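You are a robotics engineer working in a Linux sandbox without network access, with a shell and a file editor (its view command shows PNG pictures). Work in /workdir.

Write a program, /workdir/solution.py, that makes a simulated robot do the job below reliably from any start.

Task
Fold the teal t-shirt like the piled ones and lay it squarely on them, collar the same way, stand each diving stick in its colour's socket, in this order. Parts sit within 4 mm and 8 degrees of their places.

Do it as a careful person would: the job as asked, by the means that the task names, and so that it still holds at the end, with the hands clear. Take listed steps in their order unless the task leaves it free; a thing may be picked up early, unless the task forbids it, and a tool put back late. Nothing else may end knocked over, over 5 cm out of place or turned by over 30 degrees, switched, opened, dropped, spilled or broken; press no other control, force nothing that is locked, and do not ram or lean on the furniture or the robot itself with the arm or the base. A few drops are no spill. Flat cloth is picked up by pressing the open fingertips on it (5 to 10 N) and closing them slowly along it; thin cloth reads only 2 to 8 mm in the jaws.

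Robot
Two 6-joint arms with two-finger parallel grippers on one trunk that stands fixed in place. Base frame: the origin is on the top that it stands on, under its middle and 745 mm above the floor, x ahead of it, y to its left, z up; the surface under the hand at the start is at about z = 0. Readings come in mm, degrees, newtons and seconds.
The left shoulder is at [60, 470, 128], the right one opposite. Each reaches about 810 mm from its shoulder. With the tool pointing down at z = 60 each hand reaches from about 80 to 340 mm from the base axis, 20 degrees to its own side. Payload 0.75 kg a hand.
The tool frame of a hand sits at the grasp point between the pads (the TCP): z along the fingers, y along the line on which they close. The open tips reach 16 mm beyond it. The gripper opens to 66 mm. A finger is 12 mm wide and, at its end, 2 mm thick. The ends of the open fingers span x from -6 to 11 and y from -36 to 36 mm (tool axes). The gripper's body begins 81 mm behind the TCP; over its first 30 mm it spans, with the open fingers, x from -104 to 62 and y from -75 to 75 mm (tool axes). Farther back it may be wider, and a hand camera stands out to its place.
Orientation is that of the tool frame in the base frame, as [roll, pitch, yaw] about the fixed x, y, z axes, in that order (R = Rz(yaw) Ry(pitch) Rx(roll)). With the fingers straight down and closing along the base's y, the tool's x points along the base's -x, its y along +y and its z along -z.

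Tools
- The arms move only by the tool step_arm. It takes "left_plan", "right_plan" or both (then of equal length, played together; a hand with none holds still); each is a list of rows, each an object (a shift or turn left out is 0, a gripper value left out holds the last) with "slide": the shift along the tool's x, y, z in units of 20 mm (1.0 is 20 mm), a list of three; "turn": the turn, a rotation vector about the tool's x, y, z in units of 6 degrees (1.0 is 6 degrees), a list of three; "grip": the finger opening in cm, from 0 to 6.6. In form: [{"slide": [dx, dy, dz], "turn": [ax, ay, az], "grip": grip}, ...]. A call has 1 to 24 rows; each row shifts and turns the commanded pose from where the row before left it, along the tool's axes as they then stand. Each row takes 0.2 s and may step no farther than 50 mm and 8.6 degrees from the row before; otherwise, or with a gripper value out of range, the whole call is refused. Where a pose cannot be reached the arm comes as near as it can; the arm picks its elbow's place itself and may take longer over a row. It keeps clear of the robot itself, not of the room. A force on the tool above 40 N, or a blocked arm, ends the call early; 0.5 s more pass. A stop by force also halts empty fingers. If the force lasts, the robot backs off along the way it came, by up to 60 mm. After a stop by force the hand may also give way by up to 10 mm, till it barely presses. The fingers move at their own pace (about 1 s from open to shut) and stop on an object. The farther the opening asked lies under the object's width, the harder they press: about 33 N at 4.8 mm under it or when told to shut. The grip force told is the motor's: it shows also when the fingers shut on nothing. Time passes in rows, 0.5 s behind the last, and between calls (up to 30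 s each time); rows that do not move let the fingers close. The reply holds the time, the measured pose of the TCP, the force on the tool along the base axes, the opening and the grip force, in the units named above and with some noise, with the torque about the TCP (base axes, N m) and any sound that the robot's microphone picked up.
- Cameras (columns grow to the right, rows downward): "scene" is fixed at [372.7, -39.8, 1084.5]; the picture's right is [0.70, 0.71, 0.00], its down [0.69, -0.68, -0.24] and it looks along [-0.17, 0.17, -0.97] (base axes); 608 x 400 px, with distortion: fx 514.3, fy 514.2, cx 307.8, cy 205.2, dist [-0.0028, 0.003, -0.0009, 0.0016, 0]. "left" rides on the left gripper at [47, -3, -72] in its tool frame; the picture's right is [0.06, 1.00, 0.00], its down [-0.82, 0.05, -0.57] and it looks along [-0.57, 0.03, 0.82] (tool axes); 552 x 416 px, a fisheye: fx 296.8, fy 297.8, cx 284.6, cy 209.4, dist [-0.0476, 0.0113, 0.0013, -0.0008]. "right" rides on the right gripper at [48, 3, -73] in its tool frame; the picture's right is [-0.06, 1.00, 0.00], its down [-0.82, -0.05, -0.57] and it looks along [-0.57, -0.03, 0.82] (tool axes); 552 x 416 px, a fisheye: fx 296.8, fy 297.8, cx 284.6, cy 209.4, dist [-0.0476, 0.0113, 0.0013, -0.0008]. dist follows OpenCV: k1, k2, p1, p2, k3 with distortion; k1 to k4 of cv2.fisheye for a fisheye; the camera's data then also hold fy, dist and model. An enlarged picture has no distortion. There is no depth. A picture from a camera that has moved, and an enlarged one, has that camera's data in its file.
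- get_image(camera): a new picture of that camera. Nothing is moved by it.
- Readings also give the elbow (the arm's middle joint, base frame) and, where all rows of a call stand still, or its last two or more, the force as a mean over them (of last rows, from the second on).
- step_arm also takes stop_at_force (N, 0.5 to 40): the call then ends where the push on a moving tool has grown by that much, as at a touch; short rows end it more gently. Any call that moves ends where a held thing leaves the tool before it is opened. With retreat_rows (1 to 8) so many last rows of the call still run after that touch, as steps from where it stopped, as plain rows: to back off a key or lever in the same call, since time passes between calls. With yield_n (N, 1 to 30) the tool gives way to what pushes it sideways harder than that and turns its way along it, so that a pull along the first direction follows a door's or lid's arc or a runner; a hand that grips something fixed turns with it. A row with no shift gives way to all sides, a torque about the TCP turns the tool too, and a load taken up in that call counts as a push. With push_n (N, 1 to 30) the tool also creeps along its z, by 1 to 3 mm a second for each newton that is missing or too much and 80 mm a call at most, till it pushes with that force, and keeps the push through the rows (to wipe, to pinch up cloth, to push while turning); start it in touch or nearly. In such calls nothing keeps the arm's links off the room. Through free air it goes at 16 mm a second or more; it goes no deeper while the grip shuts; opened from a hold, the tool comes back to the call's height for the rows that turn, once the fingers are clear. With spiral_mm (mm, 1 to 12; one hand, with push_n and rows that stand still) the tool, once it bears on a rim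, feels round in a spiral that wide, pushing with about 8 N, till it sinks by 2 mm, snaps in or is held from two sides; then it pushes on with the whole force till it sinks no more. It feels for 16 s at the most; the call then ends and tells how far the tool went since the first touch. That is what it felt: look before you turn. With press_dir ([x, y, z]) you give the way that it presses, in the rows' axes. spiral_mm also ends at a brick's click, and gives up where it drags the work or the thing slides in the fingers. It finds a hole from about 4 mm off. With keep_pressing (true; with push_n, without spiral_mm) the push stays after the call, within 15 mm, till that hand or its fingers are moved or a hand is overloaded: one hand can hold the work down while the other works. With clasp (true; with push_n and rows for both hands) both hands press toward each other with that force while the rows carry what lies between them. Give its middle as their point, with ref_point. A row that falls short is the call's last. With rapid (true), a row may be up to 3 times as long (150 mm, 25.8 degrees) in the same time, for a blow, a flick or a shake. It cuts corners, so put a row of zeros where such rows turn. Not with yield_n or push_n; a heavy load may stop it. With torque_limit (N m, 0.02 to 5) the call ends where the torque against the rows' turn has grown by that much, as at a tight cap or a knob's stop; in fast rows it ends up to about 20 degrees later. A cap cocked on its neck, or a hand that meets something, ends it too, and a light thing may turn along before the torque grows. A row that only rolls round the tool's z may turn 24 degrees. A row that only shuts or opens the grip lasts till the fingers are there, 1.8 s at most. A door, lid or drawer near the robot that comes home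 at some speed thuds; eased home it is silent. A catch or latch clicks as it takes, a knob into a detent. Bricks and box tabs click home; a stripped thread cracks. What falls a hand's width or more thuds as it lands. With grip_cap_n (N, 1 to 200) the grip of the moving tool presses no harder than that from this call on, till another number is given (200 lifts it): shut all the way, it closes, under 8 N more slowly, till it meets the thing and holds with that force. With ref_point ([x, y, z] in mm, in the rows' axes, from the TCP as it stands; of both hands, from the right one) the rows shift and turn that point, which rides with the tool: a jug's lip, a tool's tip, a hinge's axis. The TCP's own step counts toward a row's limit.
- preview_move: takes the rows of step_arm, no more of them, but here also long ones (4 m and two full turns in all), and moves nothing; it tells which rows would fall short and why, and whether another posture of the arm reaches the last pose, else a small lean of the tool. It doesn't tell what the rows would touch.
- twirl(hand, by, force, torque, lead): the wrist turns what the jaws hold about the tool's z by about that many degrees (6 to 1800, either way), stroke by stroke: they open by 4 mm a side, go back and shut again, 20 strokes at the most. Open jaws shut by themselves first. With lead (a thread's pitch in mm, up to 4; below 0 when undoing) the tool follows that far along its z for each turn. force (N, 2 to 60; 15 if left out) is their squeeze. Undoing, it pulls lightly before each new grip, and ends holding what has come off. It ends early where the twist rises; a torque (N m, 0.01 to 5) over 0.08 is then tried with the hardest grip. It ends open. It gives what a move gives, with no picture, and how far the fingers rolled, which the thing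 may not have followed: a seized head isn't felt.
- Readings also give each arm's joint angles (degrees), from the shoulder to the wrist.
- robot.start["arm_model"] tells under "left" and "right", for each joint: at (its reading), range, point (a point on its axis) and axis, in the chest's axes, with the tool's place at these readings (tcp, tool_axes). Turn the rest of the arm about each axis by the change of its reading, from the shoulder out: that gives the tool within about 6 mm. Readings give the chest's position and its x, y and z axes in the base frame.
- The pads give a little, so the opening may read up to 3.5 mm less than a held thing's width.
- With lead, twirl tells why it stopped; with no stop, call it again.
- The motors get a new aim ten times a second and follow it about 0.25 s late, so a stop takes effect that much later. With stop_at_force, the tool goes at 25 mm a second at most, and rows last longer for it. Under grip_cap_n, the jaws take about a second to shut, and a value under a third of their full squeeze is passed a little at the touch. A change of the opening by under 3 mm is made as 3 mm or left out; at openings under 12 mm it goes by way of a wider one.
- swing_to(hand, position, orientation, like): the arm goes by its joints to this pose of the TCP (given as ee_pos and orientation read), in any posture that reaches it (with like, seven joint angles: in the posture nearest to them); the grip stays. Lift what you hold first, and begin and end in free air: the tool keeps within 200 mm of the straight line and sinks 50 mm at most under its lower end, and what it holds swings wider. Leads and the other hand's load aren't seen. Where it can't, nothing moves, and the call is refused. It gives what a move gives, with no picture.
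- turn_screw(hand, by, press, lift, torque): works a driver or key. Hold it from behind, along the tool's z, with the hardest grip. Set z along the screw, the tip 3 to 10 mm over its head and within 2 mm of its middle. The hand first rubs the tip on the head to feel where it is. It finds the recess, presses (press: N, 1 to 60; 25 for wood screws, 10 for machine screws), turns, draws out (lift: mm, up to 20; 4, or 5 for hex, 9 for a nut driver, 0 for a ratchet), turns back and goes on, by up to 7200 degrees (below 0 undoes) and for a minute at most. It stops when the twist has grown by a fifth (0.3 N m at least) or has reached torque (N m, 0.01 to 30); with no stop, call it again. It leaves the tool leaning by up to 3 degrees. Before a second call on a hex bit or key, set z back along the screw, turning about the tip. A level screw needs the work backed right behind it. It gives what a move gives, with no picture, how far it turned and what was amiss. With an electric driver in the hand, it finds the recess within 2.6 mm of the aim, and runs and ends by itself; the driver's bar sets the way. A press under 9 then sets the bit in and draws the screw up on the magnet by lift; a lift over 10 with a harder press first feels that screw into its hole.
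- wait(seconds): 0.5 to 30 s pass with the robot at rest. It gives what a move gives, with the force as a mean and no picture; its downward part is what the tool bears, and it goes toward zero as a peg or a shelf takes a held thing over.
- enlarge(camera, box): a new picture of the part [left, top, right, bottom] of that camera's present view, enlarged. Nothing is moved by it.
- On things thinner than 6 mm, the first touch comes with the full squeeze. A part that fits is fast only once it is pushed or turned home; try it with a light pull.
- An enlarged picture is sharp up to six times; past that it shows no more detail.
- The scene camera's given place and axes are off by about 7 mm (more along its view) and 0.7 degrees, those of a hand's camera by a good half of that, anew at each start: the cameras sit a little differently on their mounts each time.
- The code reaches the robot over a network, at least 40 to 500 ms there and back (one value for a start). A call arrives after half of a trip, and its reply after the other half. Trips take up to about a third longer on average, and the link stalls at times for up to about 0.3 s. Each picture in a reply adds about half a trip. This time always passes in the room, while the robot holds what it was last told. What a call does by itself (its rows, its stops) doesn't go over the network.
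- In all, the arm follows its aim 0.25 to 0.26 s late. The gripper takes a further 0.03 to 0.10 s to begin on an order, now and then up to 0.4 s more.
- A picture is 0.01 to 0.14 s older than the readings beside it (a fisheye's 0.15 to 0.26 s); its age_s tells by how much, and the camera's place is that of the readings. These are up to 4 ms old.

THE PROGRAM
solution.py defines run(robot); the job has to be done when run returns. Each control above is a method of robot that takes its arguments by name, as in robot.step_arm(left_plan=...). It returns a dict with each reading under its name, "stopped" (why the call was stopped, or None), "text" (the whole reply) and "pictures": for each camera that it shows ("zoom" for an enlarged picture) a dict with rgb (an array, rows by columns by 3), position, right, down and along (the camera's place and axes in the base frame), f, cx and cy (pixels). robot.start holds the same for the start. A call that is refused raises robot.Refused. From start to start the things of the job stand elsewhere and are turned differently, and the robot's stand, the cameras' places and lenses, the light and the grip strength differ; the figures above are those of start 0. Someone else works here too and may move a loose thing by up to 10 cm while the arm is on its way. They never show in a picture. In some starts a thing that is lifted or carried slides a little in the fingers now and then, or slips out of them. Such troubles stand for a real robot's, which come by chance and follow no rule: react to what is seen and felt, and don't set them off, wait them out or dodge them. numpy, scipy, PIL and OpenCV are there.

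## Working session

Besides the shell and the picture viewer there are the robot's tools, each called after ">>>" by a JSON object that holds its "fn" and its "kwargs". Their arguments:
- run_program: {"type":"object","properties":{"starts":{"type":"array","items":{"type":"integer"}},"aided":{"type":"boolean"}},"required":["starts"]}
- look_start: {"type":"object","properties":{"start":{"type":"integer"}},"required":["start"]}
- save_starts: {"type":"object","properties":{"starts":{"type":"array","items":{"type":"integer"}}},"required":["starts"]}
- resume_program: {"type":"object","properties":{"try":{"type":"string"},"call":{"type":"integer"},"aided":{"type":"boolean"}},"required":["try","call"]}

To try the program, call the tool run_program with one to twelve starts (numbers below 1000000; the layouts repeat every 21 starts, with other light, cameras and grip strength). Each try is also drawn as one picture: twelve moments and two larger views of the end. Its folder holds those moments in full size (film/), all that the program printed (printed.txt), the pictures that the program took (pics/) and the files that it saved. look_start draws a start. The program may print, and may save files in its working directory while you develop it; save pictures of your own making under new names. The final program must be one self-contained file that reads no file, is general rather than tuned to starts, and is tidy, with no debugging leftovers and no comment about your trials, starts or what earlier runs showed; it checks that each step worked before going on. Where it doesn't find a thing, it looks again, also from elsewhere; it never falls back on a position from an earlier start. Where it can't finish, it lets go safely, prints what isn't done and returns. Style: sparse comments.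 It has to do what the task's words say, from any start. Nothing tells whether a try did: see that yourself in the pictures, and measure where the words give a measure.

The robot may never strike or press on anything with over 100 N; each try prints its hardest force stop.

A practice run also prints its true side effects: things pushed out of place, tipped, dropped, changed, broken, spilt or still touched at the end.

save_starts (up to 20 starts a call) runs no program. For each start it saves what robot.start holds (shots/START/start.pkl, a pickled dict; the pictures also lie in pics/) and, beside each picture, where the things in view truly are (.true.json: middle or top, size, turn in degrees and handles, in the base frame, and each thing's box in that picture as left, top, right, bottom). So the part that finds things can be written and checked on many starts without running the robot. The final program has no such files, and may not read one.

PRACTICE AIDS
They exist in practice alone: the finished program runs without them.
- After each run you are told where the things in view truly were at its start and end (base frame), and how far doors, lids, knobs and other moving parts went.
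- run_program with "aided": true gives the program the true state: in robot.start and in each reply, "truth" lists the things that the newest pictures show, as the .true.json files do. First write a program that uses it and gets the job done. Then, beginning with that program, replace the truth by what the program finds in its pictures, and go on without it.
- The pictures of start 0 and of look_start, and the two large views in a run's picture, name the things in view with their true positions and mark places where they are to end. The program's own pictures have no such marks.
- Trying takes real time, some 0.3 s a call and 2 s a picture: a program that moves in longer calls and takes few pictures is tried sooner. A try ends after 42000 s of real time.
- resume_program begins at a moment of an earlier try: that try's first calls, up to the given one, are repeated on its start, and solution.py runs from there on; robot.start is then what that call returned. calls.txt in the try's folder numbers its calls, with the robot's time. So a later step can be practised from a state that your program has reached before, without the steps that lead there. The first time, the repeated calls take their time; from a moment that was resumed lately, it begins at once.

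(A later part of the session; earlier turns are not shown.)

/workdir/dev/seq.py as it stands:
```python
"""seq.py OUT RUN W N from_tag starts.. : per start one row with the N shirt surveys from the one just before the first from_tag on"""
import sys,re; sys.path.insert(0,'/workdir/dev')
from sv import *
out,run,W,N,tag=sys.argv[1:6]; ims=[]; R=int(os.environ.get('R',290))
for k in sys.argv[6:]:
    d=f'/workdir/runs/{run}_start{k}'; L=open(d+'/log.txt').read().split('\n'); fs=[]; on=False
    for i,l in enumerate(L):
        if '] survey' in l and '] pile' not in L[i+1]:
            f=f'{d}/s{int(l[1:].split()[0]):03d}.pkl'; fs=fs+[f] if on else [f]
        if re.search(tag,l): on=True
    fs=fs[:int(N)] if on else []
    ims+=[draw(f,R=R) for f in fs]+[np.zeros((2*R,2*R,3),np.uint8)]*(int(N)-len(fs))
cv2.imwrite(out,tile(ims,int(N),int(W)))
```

>>> {"fn": "run_program", "kwargs": {"starts": [126,127,128,129,131,132,134,135,136,138,142,144], "aided": true}}

```text
start 126: the program ran to its end; ended at 622 s after 330 calls; force stops 0; side effects: none; picture: runs/018_start126/film.png
truly, at the start (base frame, mm): teal t-shirt middle [369.0, -128.0, 26.0], its own corners (two of the hem, then the upper outer ends) [[351.0, -121.0, 1.0], [385.0, -179.0, 1.0], [407.0, -215.0, 5.0], [302.0, -55.0, 1.0]], the middle of its top edge [370.0, -243.0, 1.0], 24% lying open; red diving stick middle [469.0, 410.0, 8.0], turned -30.0 degrees; yellow diving stick middle [521.0, 219.0, 8.0], turned 127.0 degrees; green diving stick middle [369.0, 235.0, 8.0], turned -38.0 degrees; blue diving stick middle [520.0, 443.0, 8.0], turned 0.0 degrees; pink diving stick middle [411.0, 403.0, 8.0], turned 88.0 degrees; purple diving stick middle [445.0, 158.0,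 8.0], turned 153.0 degrees; diving stick stand middle [295.0, 435.0, 18.0], turned -180.0 degrees; folded white t-shirt middle [172.0, 189.0, 31.0], turned 79.0 degrees; folded orange t-shirt middle [175.0, 201.0, 10.0], turned 76.0 degrees
truly, at the end (base frame, mm): teal t-shirt middle [167.0, 175.0, 58.0], its own corners (two of the hem, then the upper outer ends) [[90.0, 115.0, 45.0], [137.0, 229.0, 43.0], [119.0, 226.0, 55.0], [129.0, 133.0, 45.0]], the middle of its top edge [50.0, 227.0, 19.0], 30% lying open; red diving stick middle [345.0, 460.0, 66.0], turned 110.0 degrees; yellow diving stick middle [295.0, 459.0, 66.0], turned -108.0 degrees; green diving stick middle [246.0, 459.0, 66.0], turned -89.0 degrees; blue diving stick middle [344.0, 409.0, 66.0], turned 81.0 degrees; pink diving stick middle [296.0, 409.0, 66.0], turned -129.0 degrees; purple diving stick middle [245.0, 409.0, 66.0], turned 50.0 degrees; diving stick stand middle [295.0, 435.0, 18.0], turned -180.0 degrees
Not done (t-shirt): dev time

start 127: the program ran to its end; ended at 551 s after 359 calls; force stops 0; side effects: none; picture: runs/018_start127/film.png
truly, at the start (base frame, mm): teal t-shirt middle [274.0, -259.0, 26.0], its own corners (two of the hem, then the upper outer ends) [[256.0, -263.0, 1.0], [316.0, -293.0, 1.0], [354.0, -312.0, 5.0], [179.0, -234.0, 1.0]], the middle of its top edge [337.0, -356.0, 1.0], 24% lying open; red diving stick middle [468.0, 310.0, 8.0], turned -30.0 degrees; yellow diving stick middle [526.0, 62.0, 8.0], turned 125.0 degrees; green diving stick middle [382.0, 171.0, 8.0], turned -25.0 degrees; blue diving stick middle [532.0, 211.0, 8.0], turned 6.0 degrees; pink diving stick middle [409.0, 329.0, 8.0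], turned 38.0 degrees; purple diving stick middle [465.0, 144.0, 8.0], turned 148.0 degrees; folded white t-shirt middle [210.0, 43.0, 31.0], turned 94.0 degrees; diving stick stand middle [295.0, 335.0, 18.0], turned -180.0 degrees; folded orange t-shirt middle [208.0, 49.0, 10.0], turned 92.0 degrees
truly, at the end (base frame, mm): teal t-shirt middle [205.0, 40.0, 58.0], its own corners (two of the hem, then the upper outer ends) [[142.0, -41.0, 51.0], [160.0, 130.0, 43.0], [146.0, 51.0, 52.0], [168.0, 8.0, 72.0]], the middle of its top edge [88.0, 52.0, 18.0], 31% lying open; red diving stick middle [346.0, 358.0, 66.0], turned -123.0 degrees; yellow diving stick middle [296.0, 359.0, 66.0], turned -120.0 degrees; green diving stick middle [245.0, 361.0, 66.0], turned 50.0 degrees; blue diving stick middle [344.0, 309.0, 66.0], turned 80.0 degrees; pink diving stick middle [296.0, 309.0, 66.0], turned -148.0 degrees; purple diving stick middle [244.0, 310.0, 66.0], turned 30.0 degrees; diving stick stand middle [296.0, 335.0, 18.0], turned 180.0 degrees
Not done (t-shirt): dev time

start 128: the program ran to its end; ended at 639 s after 346 calls; force stops 0; side effects: none; picture: runs/018_start128/film.png
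truly, at the start (base frame, mm): teal t-shirt middle [340.0, -396.0, 26.0], its own corners (two of the hem, then the upper outer ends) [[322.0, -392.0, 1.0], [364.0, -444.0, 1.0], [392.0, -476.0, 5.0], [264.0, -334.0, 1.0]], the middle of its top edge [359.0, -510.0, 1.0], 24% lying open; red diving stick middle [468.0, 210.0, 8.0], turned -30.0 degrees; yellow diving stick middle [519.0, 25.0, 8.0], turned 142.0 degrees; green diving stick middle [407.0, 59.0, 8.0], turned -17.0 degrees; blue diving stick middle [512.0, 196.0, 8.0], turned 12.0 degrees; pink diving stick middle [411.0, 208.0, 8.0], turned 30.0 degrees; purple diving stick middle [469.0, 35.0, 8.0], turned 173.0 degrees; diving stick stand middle [295.0, 235.0, 18.0], turned -180.0 degrees; folded white t-shirt middle [228.0, -49.0, 31.0], turned 76.0 degrees; folded orange t-shirt middle [232.0, -40.0, 10.0], turned 74.0 degrees
truly, at the end (base frame, mm): teal t-shirt middle [392.0, -210.0, 16.0], its own corners (two of the hem, then the upper outer ends) [[480.0, -225.0, 30.0], [279.0, -270.0, 23.0], [462.0, -167.0, 10.0], [401.0, -229.0, 27.0]], the middle of its top edge [544.0, -178.0, 2.0], 31% lying open; red diving stick middle [346.0, 259.0, 66.0], turned -141.0 degrees; yellow diving stick middle [295.0, 259.0, 66.0], turned -130.0 degrees; green diving stick middle [245.0, 260.0, 66.0], turned 62.0 degrees; blue diving stick middle [345.0, 209.0, 66.0], turned -91.0 degrees; pink diving stick middle [296.0, 209.0, 66.0], turned -161.0 degrees; purple diving stick middle [245.0, 210.0, 66.0], turned 11.0 degrees
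Not done (t-shirt): dev time

start 129: the program ran to its end; ended at 646 s after 323 calls; force stops 0; side effects: none; picture: runs/018_start129/film.png
truly, at the start (base frame, mm): teal t-shirt middle [328.0, -341.0, 26.0], its own corners (two of the hem, then the upper outer ends) [[309.0, -339.0, 1.0], [357.0, -386.0, 1.0], [387.0, -416.0, 5.0], [245.0, -287.0, 1.0]], the middle of its top edge [358.0, -452.0, 1.0], 24% lying open; red diving stick middle [411.0, 279.0, 8.0], turned -27.0 degrees; yellow diving stick middle [471.0, 65.0, 8.0], turned 140.0 degrees; green diving stick middle [375.0, 121.0, 8.0], turned -15.0 degrees; blue diving stick middle [468.0, 267.0, 8.0], turned 17.0 degrees; pink diving stick middle [369.0, 260.0, 8.0], turned 32.0 degrees; purple diving stick middle [383.0, -14.0, 8.0], turned -175.0 degrees; diving stick stand middle [245.0, 285.0, 18.0], turned -180.0 degrees; folded white t-shirt middle [212.0, 83.0, 31.0], turned 94.0 degrees; folded orange t-shirt middle [210.0, 89.0, 10.0], turned 92.0 degrees
truly, at the end (base frame, mm): teal t-shirt middle [200.0, 76.0, 51.0], its own corners (two of the hem, then the upper outer ends) [[189.0, -38.0, 2.0], [140.0, 172.0, 36.0], [168.0, 104.0, 70.0], [130.0, -23.0, 1.0]], the middle of its top edge [113.0, 93.0, 43.0], 36% lying open; red diving stick middle [293.0, 309.0, 66.0], turned -149.0 degrees; yellow diving stick middle [244.0, 309.0, 66.0], turned -140.0 degrees; green diving stick middle [194.0, 308.0, 66.0], turned -137.0 degrees; blue diving stick middle [294.0, 259.0, 66.0], turned -160.0 degrees; pink diving stick middle [243.0, 260.0, 66.0], turned -163.0 degrees; purple diving stick middle [194.0, 259.0, 66.0], turned -139.0 degrees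; diving stick stand middle [244.0, 284.0, 18.0], turned -180.0 degrees
Not done (t-shirt): dev time

start 131: the program ran to its end; ended at 654 s after 370 calls; force stops 0; side effects: none; picture: runs/018_start131/film.png
truly, at the start (base frame, mm): teal t-shirt middle [271.0, -158.0, 26.0], its own corners (two of the hem, then the upper outer ends) [[252.0, -157.0, 1.0], [302.0, -201.0, 1.0], [335.0, -228.0, 5.0], [185.0, -109.0, 1.0]], the middle of its top edge [308.0, -267.0, 1.0], 24% lying open; red diving stick middle [460.0, 346.0, 8.0], turned -33.0 degrees; yellow diving stick middle [510.0, 197.0, 8.0], turned 117.0 degrees; green diving stick middle [400.0, 123.0, 8.0], turned 3.0 degrees; blue diving stick middle [517.0, 356.0, 8.0], turned 1.0 degrees; pink diving stick middle [411.0, 352.0, 8.0], turned 26.0 degrees; purple diving stick middle [470.0, 210.0, 8.0], turned 162.0 degrees; folded white t-shirt middle [214.0, 91.0, 31.0], turned 113.0 degrees; folded orange t-shirt middle [212.0, 100.0, 10.0], turned 111.0 degrees; diving stick stand middle [295.0, 385.0, 18.0], turned -180.0 degrees
truly, at the end (base frame, mm): teal t-shirt middle [232.0, 96.0, 61.0], its own corners (two of the hem, then the upper outer ends) [[204.0, 12.0, 58.0], [173.0, 100.0, 46.0], [196.0, 22.0, 60.0], [243.0, 107.0, 50.0]], the middle of its top edge [135.0, 86.0, 43.0], 24% lying open; red diving stick middle [346.0, 410.0, 66.0], turned -120.0 degrees; yellow diving stick middle [295.0, 411.0, 66.0], turned -101.0 degrees; green diving stick middle [245.0, 411.0, 66.0], turned -90.0 degrees; blue diving stick middle [344.0, 360.0, 66.0], turned 70.0 degrees; pink diving stick middle [296.0, 360.0, 66.0], turned -140.0 degrees; purple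 diving stick middle [244.0, 362.0, 66.0], turned 41.0 degrees; diving stick stand middle [295.0, 386.0, 18.0], turned 179.0 degrees

start 132: the program ran to its end; ended at 623 s after 318 calls; force stops 0; side effects: none; picture: runs/018_start132/film.png
truly, at the start (base frame, mm): teal t-shirt middle [335.0, -319.0, 26.0], its own corners (two of the hem, then the upper outer ends) [[317.0, -326.0, 1.0], [382.0, -344.0, 1.0], [423.0, -354.0, 5.0], [236.0, -312.0, 1.0]], the middle of its top edge [415.0, -401.0, 1.0], 24% lying open; red diving stick middle [471.0, 201.0, 8.0], turned -35.0 degrees; yellow diving stick middle [513.0, 23.0, 8.0], turned 112.0 degrees; green diving stick middle [427.0, 41.0, 8.0], turned -12.0 degrees; blue diving stick middle [520.0, 256.0, 8.0], turned 16.0 degrees; pink diving stick middle [405.0, 262.0, 8.0], turned 26.0 degrees; purple diving stick middle [470.0, 60.0, 8.0], turned 162.0 degrees; folded white t-shirt middle [226.0, 37.0, 31.0], turned 75.0 degrees; diving stick stand middle [295.0, 235.0, 18.0], turned -180.0 degrees; folded orange t-shirt middle [230.0, 46.0, 10.0], turned 72.0 degrees
truly, at the end (base frame, mm): teal t-shirt middle [223.0, 42.0, 57.0], its own corners (two of the hem, then the upper outer ends) [[165.0, -32.0, 44.0], [228.0, 134.0, 49.0], [130.0, 79.0, 42.0], [191.0, 9.0, 46.0]], the middle of its top edge [119.0, 90.0, 13.0], 30% lying open; red diving stick middle [344.0, 260.0, 66.0], turned -141.0 degrees; yellow diving stick middle [294.0, 260.0, 66.0], turned -140.0 degrees; green diving stick middle [244.0, 260.0, 66.0], turned 0.0 degrees; blue diving stick middle [343.0, 210.0, 66.0], turned -91.0 degrees; pink diving stick middle [294.0, 210.0, 66.0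], turned -161.0 degrees; purple diving stick middle [244.0, 210.0, 66.0], turned -10.0 degrees
Not done (t-shirt): dev time

start 134: the program ran to its end; ended at 542 s after 324 calls; force stops 0; side effects: none; picture: runs/018_start134/film.png
truly, at the start (base frame, mm): teal t-shirt middle [312.0, -221.0, 26.0], its own corners (two of the hem, then the upper outer ends) [[293.0, -224.0, 1.0], [351.0, -258.0, 1.0], [387.0, -279.0, 5.0], [219.0, -189.0, 1.0]], the middle of its top edge [367.0, -322.0, 1.0], 24% lying open; red diving stick middle [469.0, 363.0, 8.0], turned -28.0 degrees; yellow diving stick middle [523.0, 161.0, 8.0], turned 132.0 degrees; green diving stick middle [418.0, 158.0, 8.0], turned 1.0 degrees; blue diving stick middle [511.0, 359.0, 8.0], turned 6.0 degrees; pink diving stick middle [400.0, 353.0, 8.0], turned 49.0 degrees; purple diving stick middle [472.0, 223.0, 8.0], turned 164.0 degrees; diving stick stand middle [295.0, 385.0, 18.0], turned -180.0 degrees; folded white t-shirt middle [237.0, 120.0, 31.0], turned 93.0 degrees; folded orange t-shirt middle [236.0, 127.0, 10.0], turned 91.0 degrees
truly, at the end (base frame, mm): teal t-shirt middle [234.0, 125.0, 54.0], its own corners (two of the hem, then the upper outer ends) [[206.0, 71.0, 45.0], [196.0, 207.0, 49.0], [134.0, 157.0, 42.0], [168.0, 97.0, 43.0]], the middle of its top edge [117.0, 126.0, 13.0], 34% lying open; red diving stick middle [346.0, 408.0, 66.0], turned -120.0 degrees; yellow diving stick middle [296.0, 409.0, 66.0], turned -120.0 degrees; green diving stick middle [247.0, 410.0, 66.0], turned -101.0 degrees; blue diving stick middle [347.0, 359.0, 66.0], turned -91.0 degrees; pink diving stick middle [296.0, 359.0, 66.0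], turned -141.0 degrees; purple diving stick middle [244.0, 360.0, 66.0], turned 30.0 degrees; diving stick stand middle [296.0, 384.0, 18.0], turned 179.0 degrees
Not done (t-shirt): dev time

start 135: the program ran to its end; ended at 679 s after 344 calls; force stops 0; side effects: none; picture: runs/018_start135/film.png
truly, at the start (base frame, mm): teal t-shirt middle [336.0, -294.0, 26.0], its own corners (two of the hem, then the upper outer ends) [[318.0, -291.0, 1.0], [361.0, -342.0, 1.0], [388.0, -374.0, 5.0], [259.0, -233.0, 1.0]], the middle of its top edge [356.0, -408.0, 1.0], 24% lying open; red diving stick middle [460.0, 200.0, 8.0], turned -34.0 degrees; yellow diving stick middle [527.0, 49.0, 8.0], turned 117.0 degrees; green diving stick middle [425.0, 51.0, 8.0], turned -8.0 degrees; blue diving stick middle [528.0, 219.0, 8.0], turned 10.0 degrees; pink diving stick middle [416.0, 249.0, 8.0], turned 54.0 degrees; purple diving stick middle [483.0, 38.0, 8.0], turned 161.0 degrees; diving stick stand middle [295.0, 235.0, 18.0], turned -180.0 degrees; folded white t-shirt middle [217.0, -27.0, 31.0], turned 82.0 degrees; folded orange t-shirt middle [220.0, -13.0, 10.0], turned 79.0 degrees
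truly, at the end (base frame, mm): teal t-shirt middle [225.0, -33.0, 60.0], its own corners (two of the hem, then the upper outer ends) [[140.0, -40.0, 68.0], [174.0, 57.0, 43.0], [220.0, 24.0, 59.0], [212.0, -25.0, 74.0]], the middle of its top edge [141.0, -21.0, 43.0], 27% lying open; red diving stick middle [344.0, 260.0, 66.0], turned -140.0 degrees; yellow diving stick middle [295.0, 261.0, 66.0], turned 51.0 degrees; green diving stick middle [245.0, 261.0, 66.0], turned -96.0 degrees; blue diving stick middle [346.0, 210.0, 66.0], turned -90.0 degrees; pink diving stick middle [295.0, 210.0, 66.0], turned -160.0 degrees; purple diving stick middle [245.0, 211.0, 66.0], turned 10.0 degrees
Not done (t-shirt): dev time

start 136: the program ran to its end; ended at 613 s after 353 calls; force stops 0; side effects: none; picture: runs/018_start136/film.png
truly, at the start (base frame, mm): teal t-shirt middle [312.0, -397.0, 26.0], its own corners (two of the hem, then the upper outer ends) [[293.0, -394.0, 1.0], [338.0, -443.0, 1.0], [368.0, -473.0, 5.0], [231.0, -339.0, 1.0]], the middle of its top edge [337.0, -509.0, 1.0], 24% lying open; red diving stick middle [468.0, 210.0, 8.0], turned -30.0 degrees; yellow diving stick middle [517.0, 15.0, 8.0], turned 115.0 degrees; green diving stick middle [421.0, 27.0, 8.0], turned -13.0 degrees; blue diving stick middle [516.0, 198.0, 8.0], turned 2.0 degrees; pink diving stick middle [414.0, 202.0, 8.0], turned 52.0 degrees; purple diving stick middle [470.0, 60.0, 8.0], turned 162.0 degrees; diving stick stand middle [295.0, 235.0, 18.0], turned -180.0 degrees; folded white t-shirt middle [240.0, -64.0, 31.0], turned 115.0 degrees; folded orange t-shirt middle [237.0, -54.0, 10.0], turned 113.0 degrees
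truly, at the end (base frame, mm): teal t-shirt middle [247.0, -71.0, 57.0], its own corners (two of the hem, then the upper outer ends) [[218.0, -142.0, 53.0], [179.0, -54.0, 47.0], [190.0, -111.0, 43.0], [258.0, -92.0, 52.0]], the middle of its top edge [162.0, -184.0, 35.0], 30% lying open; red diving stick middle [346.0, 259.0, 66.0], turned -141.0 degrees; yellow diving stick middle [296.0, 259.0, 66.0], turned -140.0 degrees; green diving stick middle [245.0, 259.0, 66.0], turned 59.0 degrees; blue diving stick middle [345.0, 210.0, 66.0], turned -91.0 degrees; pink diving stick middle [296.0, 211.0, 66.0], turned -151.0 degrees; purple diving stick middle [244.0, 209.0, 66.0], turned 8.0 degrees; diving stick stand middle [295.0, 235.0, 18.0], turned -180.0 degrees
Not done (t-shirt): dev time

start 138: the program ran to its end; ended at 719 s after 376 calls; force stops 0; side effects: none; picture: runs/018_start138/film.png
truly, at the start (base frame, mm): teal t-shirt middle [291.0, -342.0, 26.0], its own corners (two of the hem, then the upper outer ends) [[273.0, -337.0, 1.0], [311.0, -392.0, 1.0], [335.0, -426.0, 5.0], [219.0, -274.0, 1.0]], the middle of its top edge [300.0, -457.0, 1.0], 24% lying open; red diving stick middle [468.0, 210.0, 8.0], turned -30.0 degrees; yellow diving stick middle [526.0, 53.0, 8.0], turned 124.0 degrees; green diving stick middle [397.0, 31.0, 8.0], turned 4.0 degrees; blue diving stick middle [517.0, 226.0, 8.0], turned 7.0 degrees; pink diving stick middle [416.0, 226.0, 8.0], turned 46.0 degrees; purple diving stick middle [468.0, -7.0, 8.0], turned 161.0 degrees; folded white t-shirt middle [207.0, -74.0, 31.0], turned 109.0 degrees; diving stick stand middle [295.0, 235.0, 18.0], turned -180.0 degrees; folded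 orange t-shirt middle [204.0, -69.0, 10.0], turned 107.0 degrees
truly, at the end (base frame, mm): teal t-shirt middle [262.0, -185.0, 24.0], its own corners (two of the hem, then the upper outer ends) [[252.0, -467.0, 3.0], [54.0, -226.0, 5.0], [272.0, 36.0, 45.0], [169.0, -136.0, 50.0]], the middle of its top edge [401.0, -64.0, 2.0], 56% lying open; red diving stick middle [344.0, 260.0, 66.0], turned -140.0 degrees; yellow diving stick middle [295.0, 260.0, 66.0], turned -141.0 degrees; green diving stick middle [226.0, 230.0, 14.0], turned 8.0 degrees; blue diving stick middle [345.0, 210.0, 66.0], turned -91.0 degrees; pink diving stick middle [295.0, 209.0, 66.0], turned -168.0 degrees; purple diving stick middle [244.0, 209.0, 66.0], turned 10.0 degrees
Not done (t-shirt): dev time
Not done (diving sticks): not standing in their sockets: the green stick

start 142: the program ran to its end; ended at 528 s after 358 calls; force stops 0; side effects: none; picture: runs/018_start142/film.png
truly, at the start (base frame, mm): teal t-shirt middle [336.0, -407.0, 26.0], its own corners (two of the hem, then the upper outer ends) [[317.0, -410.0, 1.0], [374.0, -445.0, 1.0], [411.0, -466.0, 5.0], [243.0, -373.0, 1.0]], the middle of its top edge [390.0, -509.0, 1.0], 24% lying open; red diving stick middle [459.0, 223.0, 8.0], turned -34.0 degrees; yellow diving stick middle [521.0, 7.0, 8.0], turned 111.0 degrees; green diving stick middle [431.0, 51.0, 8.0], turned -11.0 degrees; blue diving stick middle [516.0, 214.0, 8.0], turned 26.0 degrees; pink diving stick middle [409.0, 262.0, 8.0], turned 40.0 degrees; purple diving stick middle [469.0, 76.0, 8.0], turned 166.0 degrees; diving stick stand middle [295.0, 235.0, 18.0], turned -180.0 degrees; folded white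 t-shirt middle [227.0, 11.0, 31.0], turned 73.0 degrees; folded orange t-shirt middle [232.0, 18.0, 10.0], turned 71.0 degrees
truly, at the end (base frame, mm): teal t-shirt middle [338.0, -330.0, 12.0], its own corners (two of the hem, then the upper outer ends) [[185.0, -373.0, 45.0], [172.0, -413.0, 15.0], [416.0, -254.0, 13.0], [362.0, -310.0, 17.0]], the middle of its top edge [530.0, -276.0, 6.0], 41% lying open; red diving stick middle [351.0, 261.0, 66.0], turned -142.0 degrees; yellow diving stick middle [300.0, 265.0, 66.0], turned -153.0 degrees; green diving stick middle [256.0, 268.0, 66.0], turned -93.0 degrees; blue diving stick middle [347.0, 211.0, 66.0], turned -90.0 degrees; pink diving stick middle [297.0, 216.0, 66.0], turned -165.0 degrees; purple diving stick middle [247.0, 220.0, 66.0], turned -1.0 degrees
Not done (t-shirt): dev time
Not done (diving sticks): not standing in their sockets: the green stick

start 144: the program ran to its end; ended at 584 s after 319 calls; force stops 0; side effects: none; picture: runs/018_start144/film.png
truly, at the start (base frame, mm): teal t-shirt middle [326.0, -217.0, 26.0], its own corners (two of the hem, then the upper outer ends) [[308.0, -212.0, 1.0], [345.0, -267.0, 1.0], [369.0, -302.0, 5.0], [255.0, -148.0, 1.0]], the middle of its top edge [334.0, -332.0, 1.0], 24% lying open; red diving stick middle [462.0, 342.0, 8.0], turned -30.0 degrees; yellow diving stick middle [525.0, 147.0, 8.0], turned 83.0 degrees; green diving stick middle [411.0, 105.0, 8.0], turned 8.0 degrees; blue diving stick middle [522.0, 305.0, 8.0], turned 16.0 degrees; pink diving stick middle [411.0, 298.0, 8.0], turned 26.0 degrees; purple diving stick middle [469.0, 146.0, 8.0], turned 166.0 degrees; folded white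 t-shirt middle [204.0, 67.0, 31.0], turned 74.0 degrees; diving stick stand middle [295.0, 335.0, 18.0], turned -180.0 degrees; folded orange t-shirt middle [209.0, 75.0, 10.0], turned 71.0 degrees
truly, at the end (base frame, mm): teal t-shirt middle [206.0, 63.0, 53.0], its own corners (two of the hem, then the upper outer ends) [[139.0, 34.0, 50.0], [141.0, 115.0, 49.0], [126.0, 115.0, 43.0], [163.0, 74.0, 51.0]], the middle of its top edge [82.0, 62.0, 42.0], 33% lying open; red diving stick middle [346.0, 359.0, 66.0], turned -131.0 degrees; yellow diving stick middle [295.0, 360.0, 66.0], turned -121.0 degrees; green diving stick middle [245.0, 360.0, 66.0], turned 88.0 degrees; blue diving stick middle [344.0, 309.0, 66.0], turned 79.0 degrees; pink diving stick middle [296.0, 309.0, 66.0], turned -151.0 degrees; purple diving stick middle [244.0, 309.0, 66.0], turned 9.0 degrees; diving stick stand middle [295.0, 335.0, 18.0], turned -180.0 degrees
Not done (t-shirt): dev time
```

```bash
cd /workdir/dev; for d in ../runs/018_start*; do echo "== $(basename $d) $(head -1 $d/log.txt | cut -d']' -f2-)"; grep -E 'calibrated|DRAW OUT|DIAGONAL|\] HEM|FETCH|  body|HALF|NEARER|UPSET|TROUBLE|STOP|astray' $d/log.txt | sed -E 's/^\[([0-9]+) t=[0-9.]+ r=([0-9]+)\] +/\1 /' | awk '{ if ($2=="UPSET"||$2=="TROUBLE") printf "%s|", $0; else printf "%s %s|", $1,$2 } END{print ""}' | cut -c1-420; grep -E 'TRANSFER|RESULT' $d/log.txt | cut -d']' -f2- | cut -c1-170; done
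```

```text
== 018_start126  {'first': 30, 'line': 68, 'sleeve': 80, 'over': 34, 'comb': 35}
33 calibrated|45 DRAW|57 DIAGONAL|76 HEM|99 body|139 HALF|201 TROUBLE dev time|
 TRANSFER size 243.4 186.6 angle -2.0 bias [0.0, 0.0]
 RESULT size [238.6, 214.6] overhang far,left,near,right [4.0, 24.6, 4.5, 4.6] angle -1.5 collar [-10.4, 15.1] 3.2352939 face True
 TRANSFER size 238.6 196.6 angle -1.5 bias [0.2, -7.0]
 RESULT size [264.1, 197.9] overhang far,left,near,right [-5.8, 2.4, 23.1, 26.8] angle -13.5 collar [1.2, -9.3] 2.554831 face True
== 018_start127  {'first': 0, 'line': 62, 'sleeve': 76, 'over': 34, 'comb': 35}
33 calibrated|43 DRAW|55 DIAGONAL|74 HEM|99 body|142 HALF|185 TROUBLE dev time|
 TRANSFER size 228.5 199.3 angle -9.5 bias [0.0, 0.0]
 RESULT size [229.9, 224.7] overhang far,left,near,right [-8.5, 21.1, 7.9, 23.7] angle -7.0 collar [-9.5, 10.0] 2.1659477 face True
== 018_start128  {'first': 30, 'line': 62, 'sleeve': 83, 'over': 40, 'comb': 35}
31 calibrated|43 DRAW|55 DIAGONAL|74 HEM|97 body|124 STOP|126 UPSET the shirt slipped out of the fingers|150 HALF|161 UPSET the shirt's end is not square|167 NEARER|179 NEARER|192 UPSET the folded shirt is out of shape|202 UPSET the folded shirt is out of shape|208 UPSET the folding came undone|214 TROUBLE dev time|
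 TRANSFER size 307.9 179.6 angle -3.0 bias [0.0, 0.0]
 TRANSFER size 302.8 177.5 angle -2.5 bias [0.0, 0.0]
== 018_start129  {'first': 0, 'line': 68, 'sleeve': 76, 'over': 28, 'comb': 35}
33 calibrated|43 DRAW|55 DIAGONAL|74 HEM|97 body|146 HALF|189 TROUBLE dev time|278 STOP|
 TRANSFER size 238.5 195.9 angle 11.5 bias [0.0, 0.0]
 RESULT size [235.9, 240.4] overhang far,left,near,right [-5.3, 28.9, 12.8, 21.9] angle 2.0 collar [-6.2, -15.8] 2.3455894 face True
== 018_start131  {'first': 30, 'line': 68, 'sleeve': 76, 'over': 40, 'comb': 35}
31 calibrated|41 DRAW|53 DIAGONAL|72 HEM|98 body|139 HALF|
 TRANSFER size 227.2 173.6 angle -6.0 bias [0.0, 0.0]
 RESULT size [220.0, 179.1] overhang far,left,near,right [3.5, -3.8, -13.0, -2.0] angle -2.0 collar [-14.1, 6.7] 3.1925602 face True
== 018_start132  {'first': 30, 'line': 62, 'sleeve': 80, 'over': 28, 'comb': 35}
31 calibrated|41 DRAW|53 DIAGONAL|73 HEM|96 body|136 HALF|172 TROUBLE dev time|
 TRANSFER size 231.2 157.8 angle -0.5 bias [0.0, 0.0]
 RESULT size [233.2, 230.2] overhang far,left,near,right [2.8, 25.3, 11.1, 11.7] angle 12.0 collar [-2.1, 43.9] 2.6177602 face True
== 018_start134  {'first': 0, 'line': 62, 'sleeve': 83, 'over': 34, 'comb': 35}
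33 calibrated|41 DRAW|53 DIAGONAL|72 HEM|94 body|137 HALF|184 TROUBLE dev time|
 TRANSFER size 241.6 201.5 angle -2.5 bias [0.0, 0.0]
 RESULT size [263.8, 220.7] overhang far,left,near,right [0.3, 39.0, 11.4, 11.5] angle -12.5 collar [7.0, -15.2] 2.005693 face True
== 018_start135  {'first': 30, 'line': 68, 'sleeve': 83, 'over': 34, 'comb': 35}
31 calibrated|43 DRAW|56 DIAGONAL|73 FETCH|90 HEM|114 body|154 HALF|164 NEARER|201 TROUBLE dev time|234 STOP|
 TRANSFER size 222.6 212.2 angle 1.0 bias [0.0, 0.0]
 RESULT size [195.7, 245.2] overhang far,left,near,right [-15.3, 24.7, -13.2, 24.9] angle 8.0 collar [-11.4, -10.8] 3.4145336 face True
== 018_start136  {'first': 30, 'line': 62, 'sleeve': 76, 'over': 34, 'comb': 35}
31 calibrated|43 DRAW|55 DIAGONAL|73 FETCH|89 HEM|112 body|153 HALF|163 NEARER|218 TROUBLE dev time|
 TRANSFER size 254.3 167.4 angle 0.0 bias [0.0, 0.0]
 RESULT size [241.2, 210.3] overhang far,left,near,right [18.1, 13.8, -1.1, 1.1] angle -3.5 collar None 5.1322093 face True
 TRANSFER size 241.2 189.3 angle -3.5 bias [-6.7, -4.4]
 RESULT size [242.9, 199.4] overhang far,left,near,right [-5.5, 2.4, 21.6, 9.4] angle 1.5 collar None 4.0001283 face True
== 018_start138  {'first': 0, 'line': 68, 'sleeve': 80, 'over': 40, 'comb': 35}
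31 calibrated|43 DRAW|55 DIAGONAL|74 FETCH|90 FETCH|105 FETCH|120 DRAW|132 DIAGONAL|152 TROUBLE dev time|236 STOP|305 STOP|374 TROUBLE not standing in their sockets: the green stick|
== 018_start142  {'first': 30, 'line': 56, 'sleeve': 80, 'over': 34, 'comb': 35}
33 calibrated|45 DRAW|57 DIAGONAL|74 HEM|96 body|141 UPSET the shirt's end is not square|147 UPSET the shirt's end is not square|155 UPSET the shirt's end is not square|163 UPSET the folding came undone|171 TROUBLE dev time|356 TROUBLE not standing in their sockets: the green stick|
== 018_start144  {'first': 0, 'line': 56, 'sleeve': 76, 'over': 40, 'comb': 35}
31 calibrated|41 DRAW|53 DIAGONAL|72 HEM|94 body|132 HALF|197 TROUBLE dev time|
 TRANSFER size 225.5 189.4 angle -1.0 bias [0.0, 0.0]
 RESULT size [245.2, 200.3] overhang far,left,near,right [-9.7, 13.2, 11.1, 13.5] angle -6.5 collar [-1.2, 0.8] 3.0942945 face True
 TRANSFER size 245.2 195.8 angle -6.5 bias [7.3, 0.1]
 RESULT size [230.3, 245.7] overhang far,left,near,right [13.7, 17.2, 12.9, 14.9] angle 12.0 collar None 4.3089275 face True
```

```bash
cd /workdir/dev; R=250 python seq.py t.png 018 270 7 '  body' 126 127 129 131 132 134; R=250 python seq.py t1.png 018 270 7 '  body' 135 136 144 128 142
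```

```text
(no output)
```

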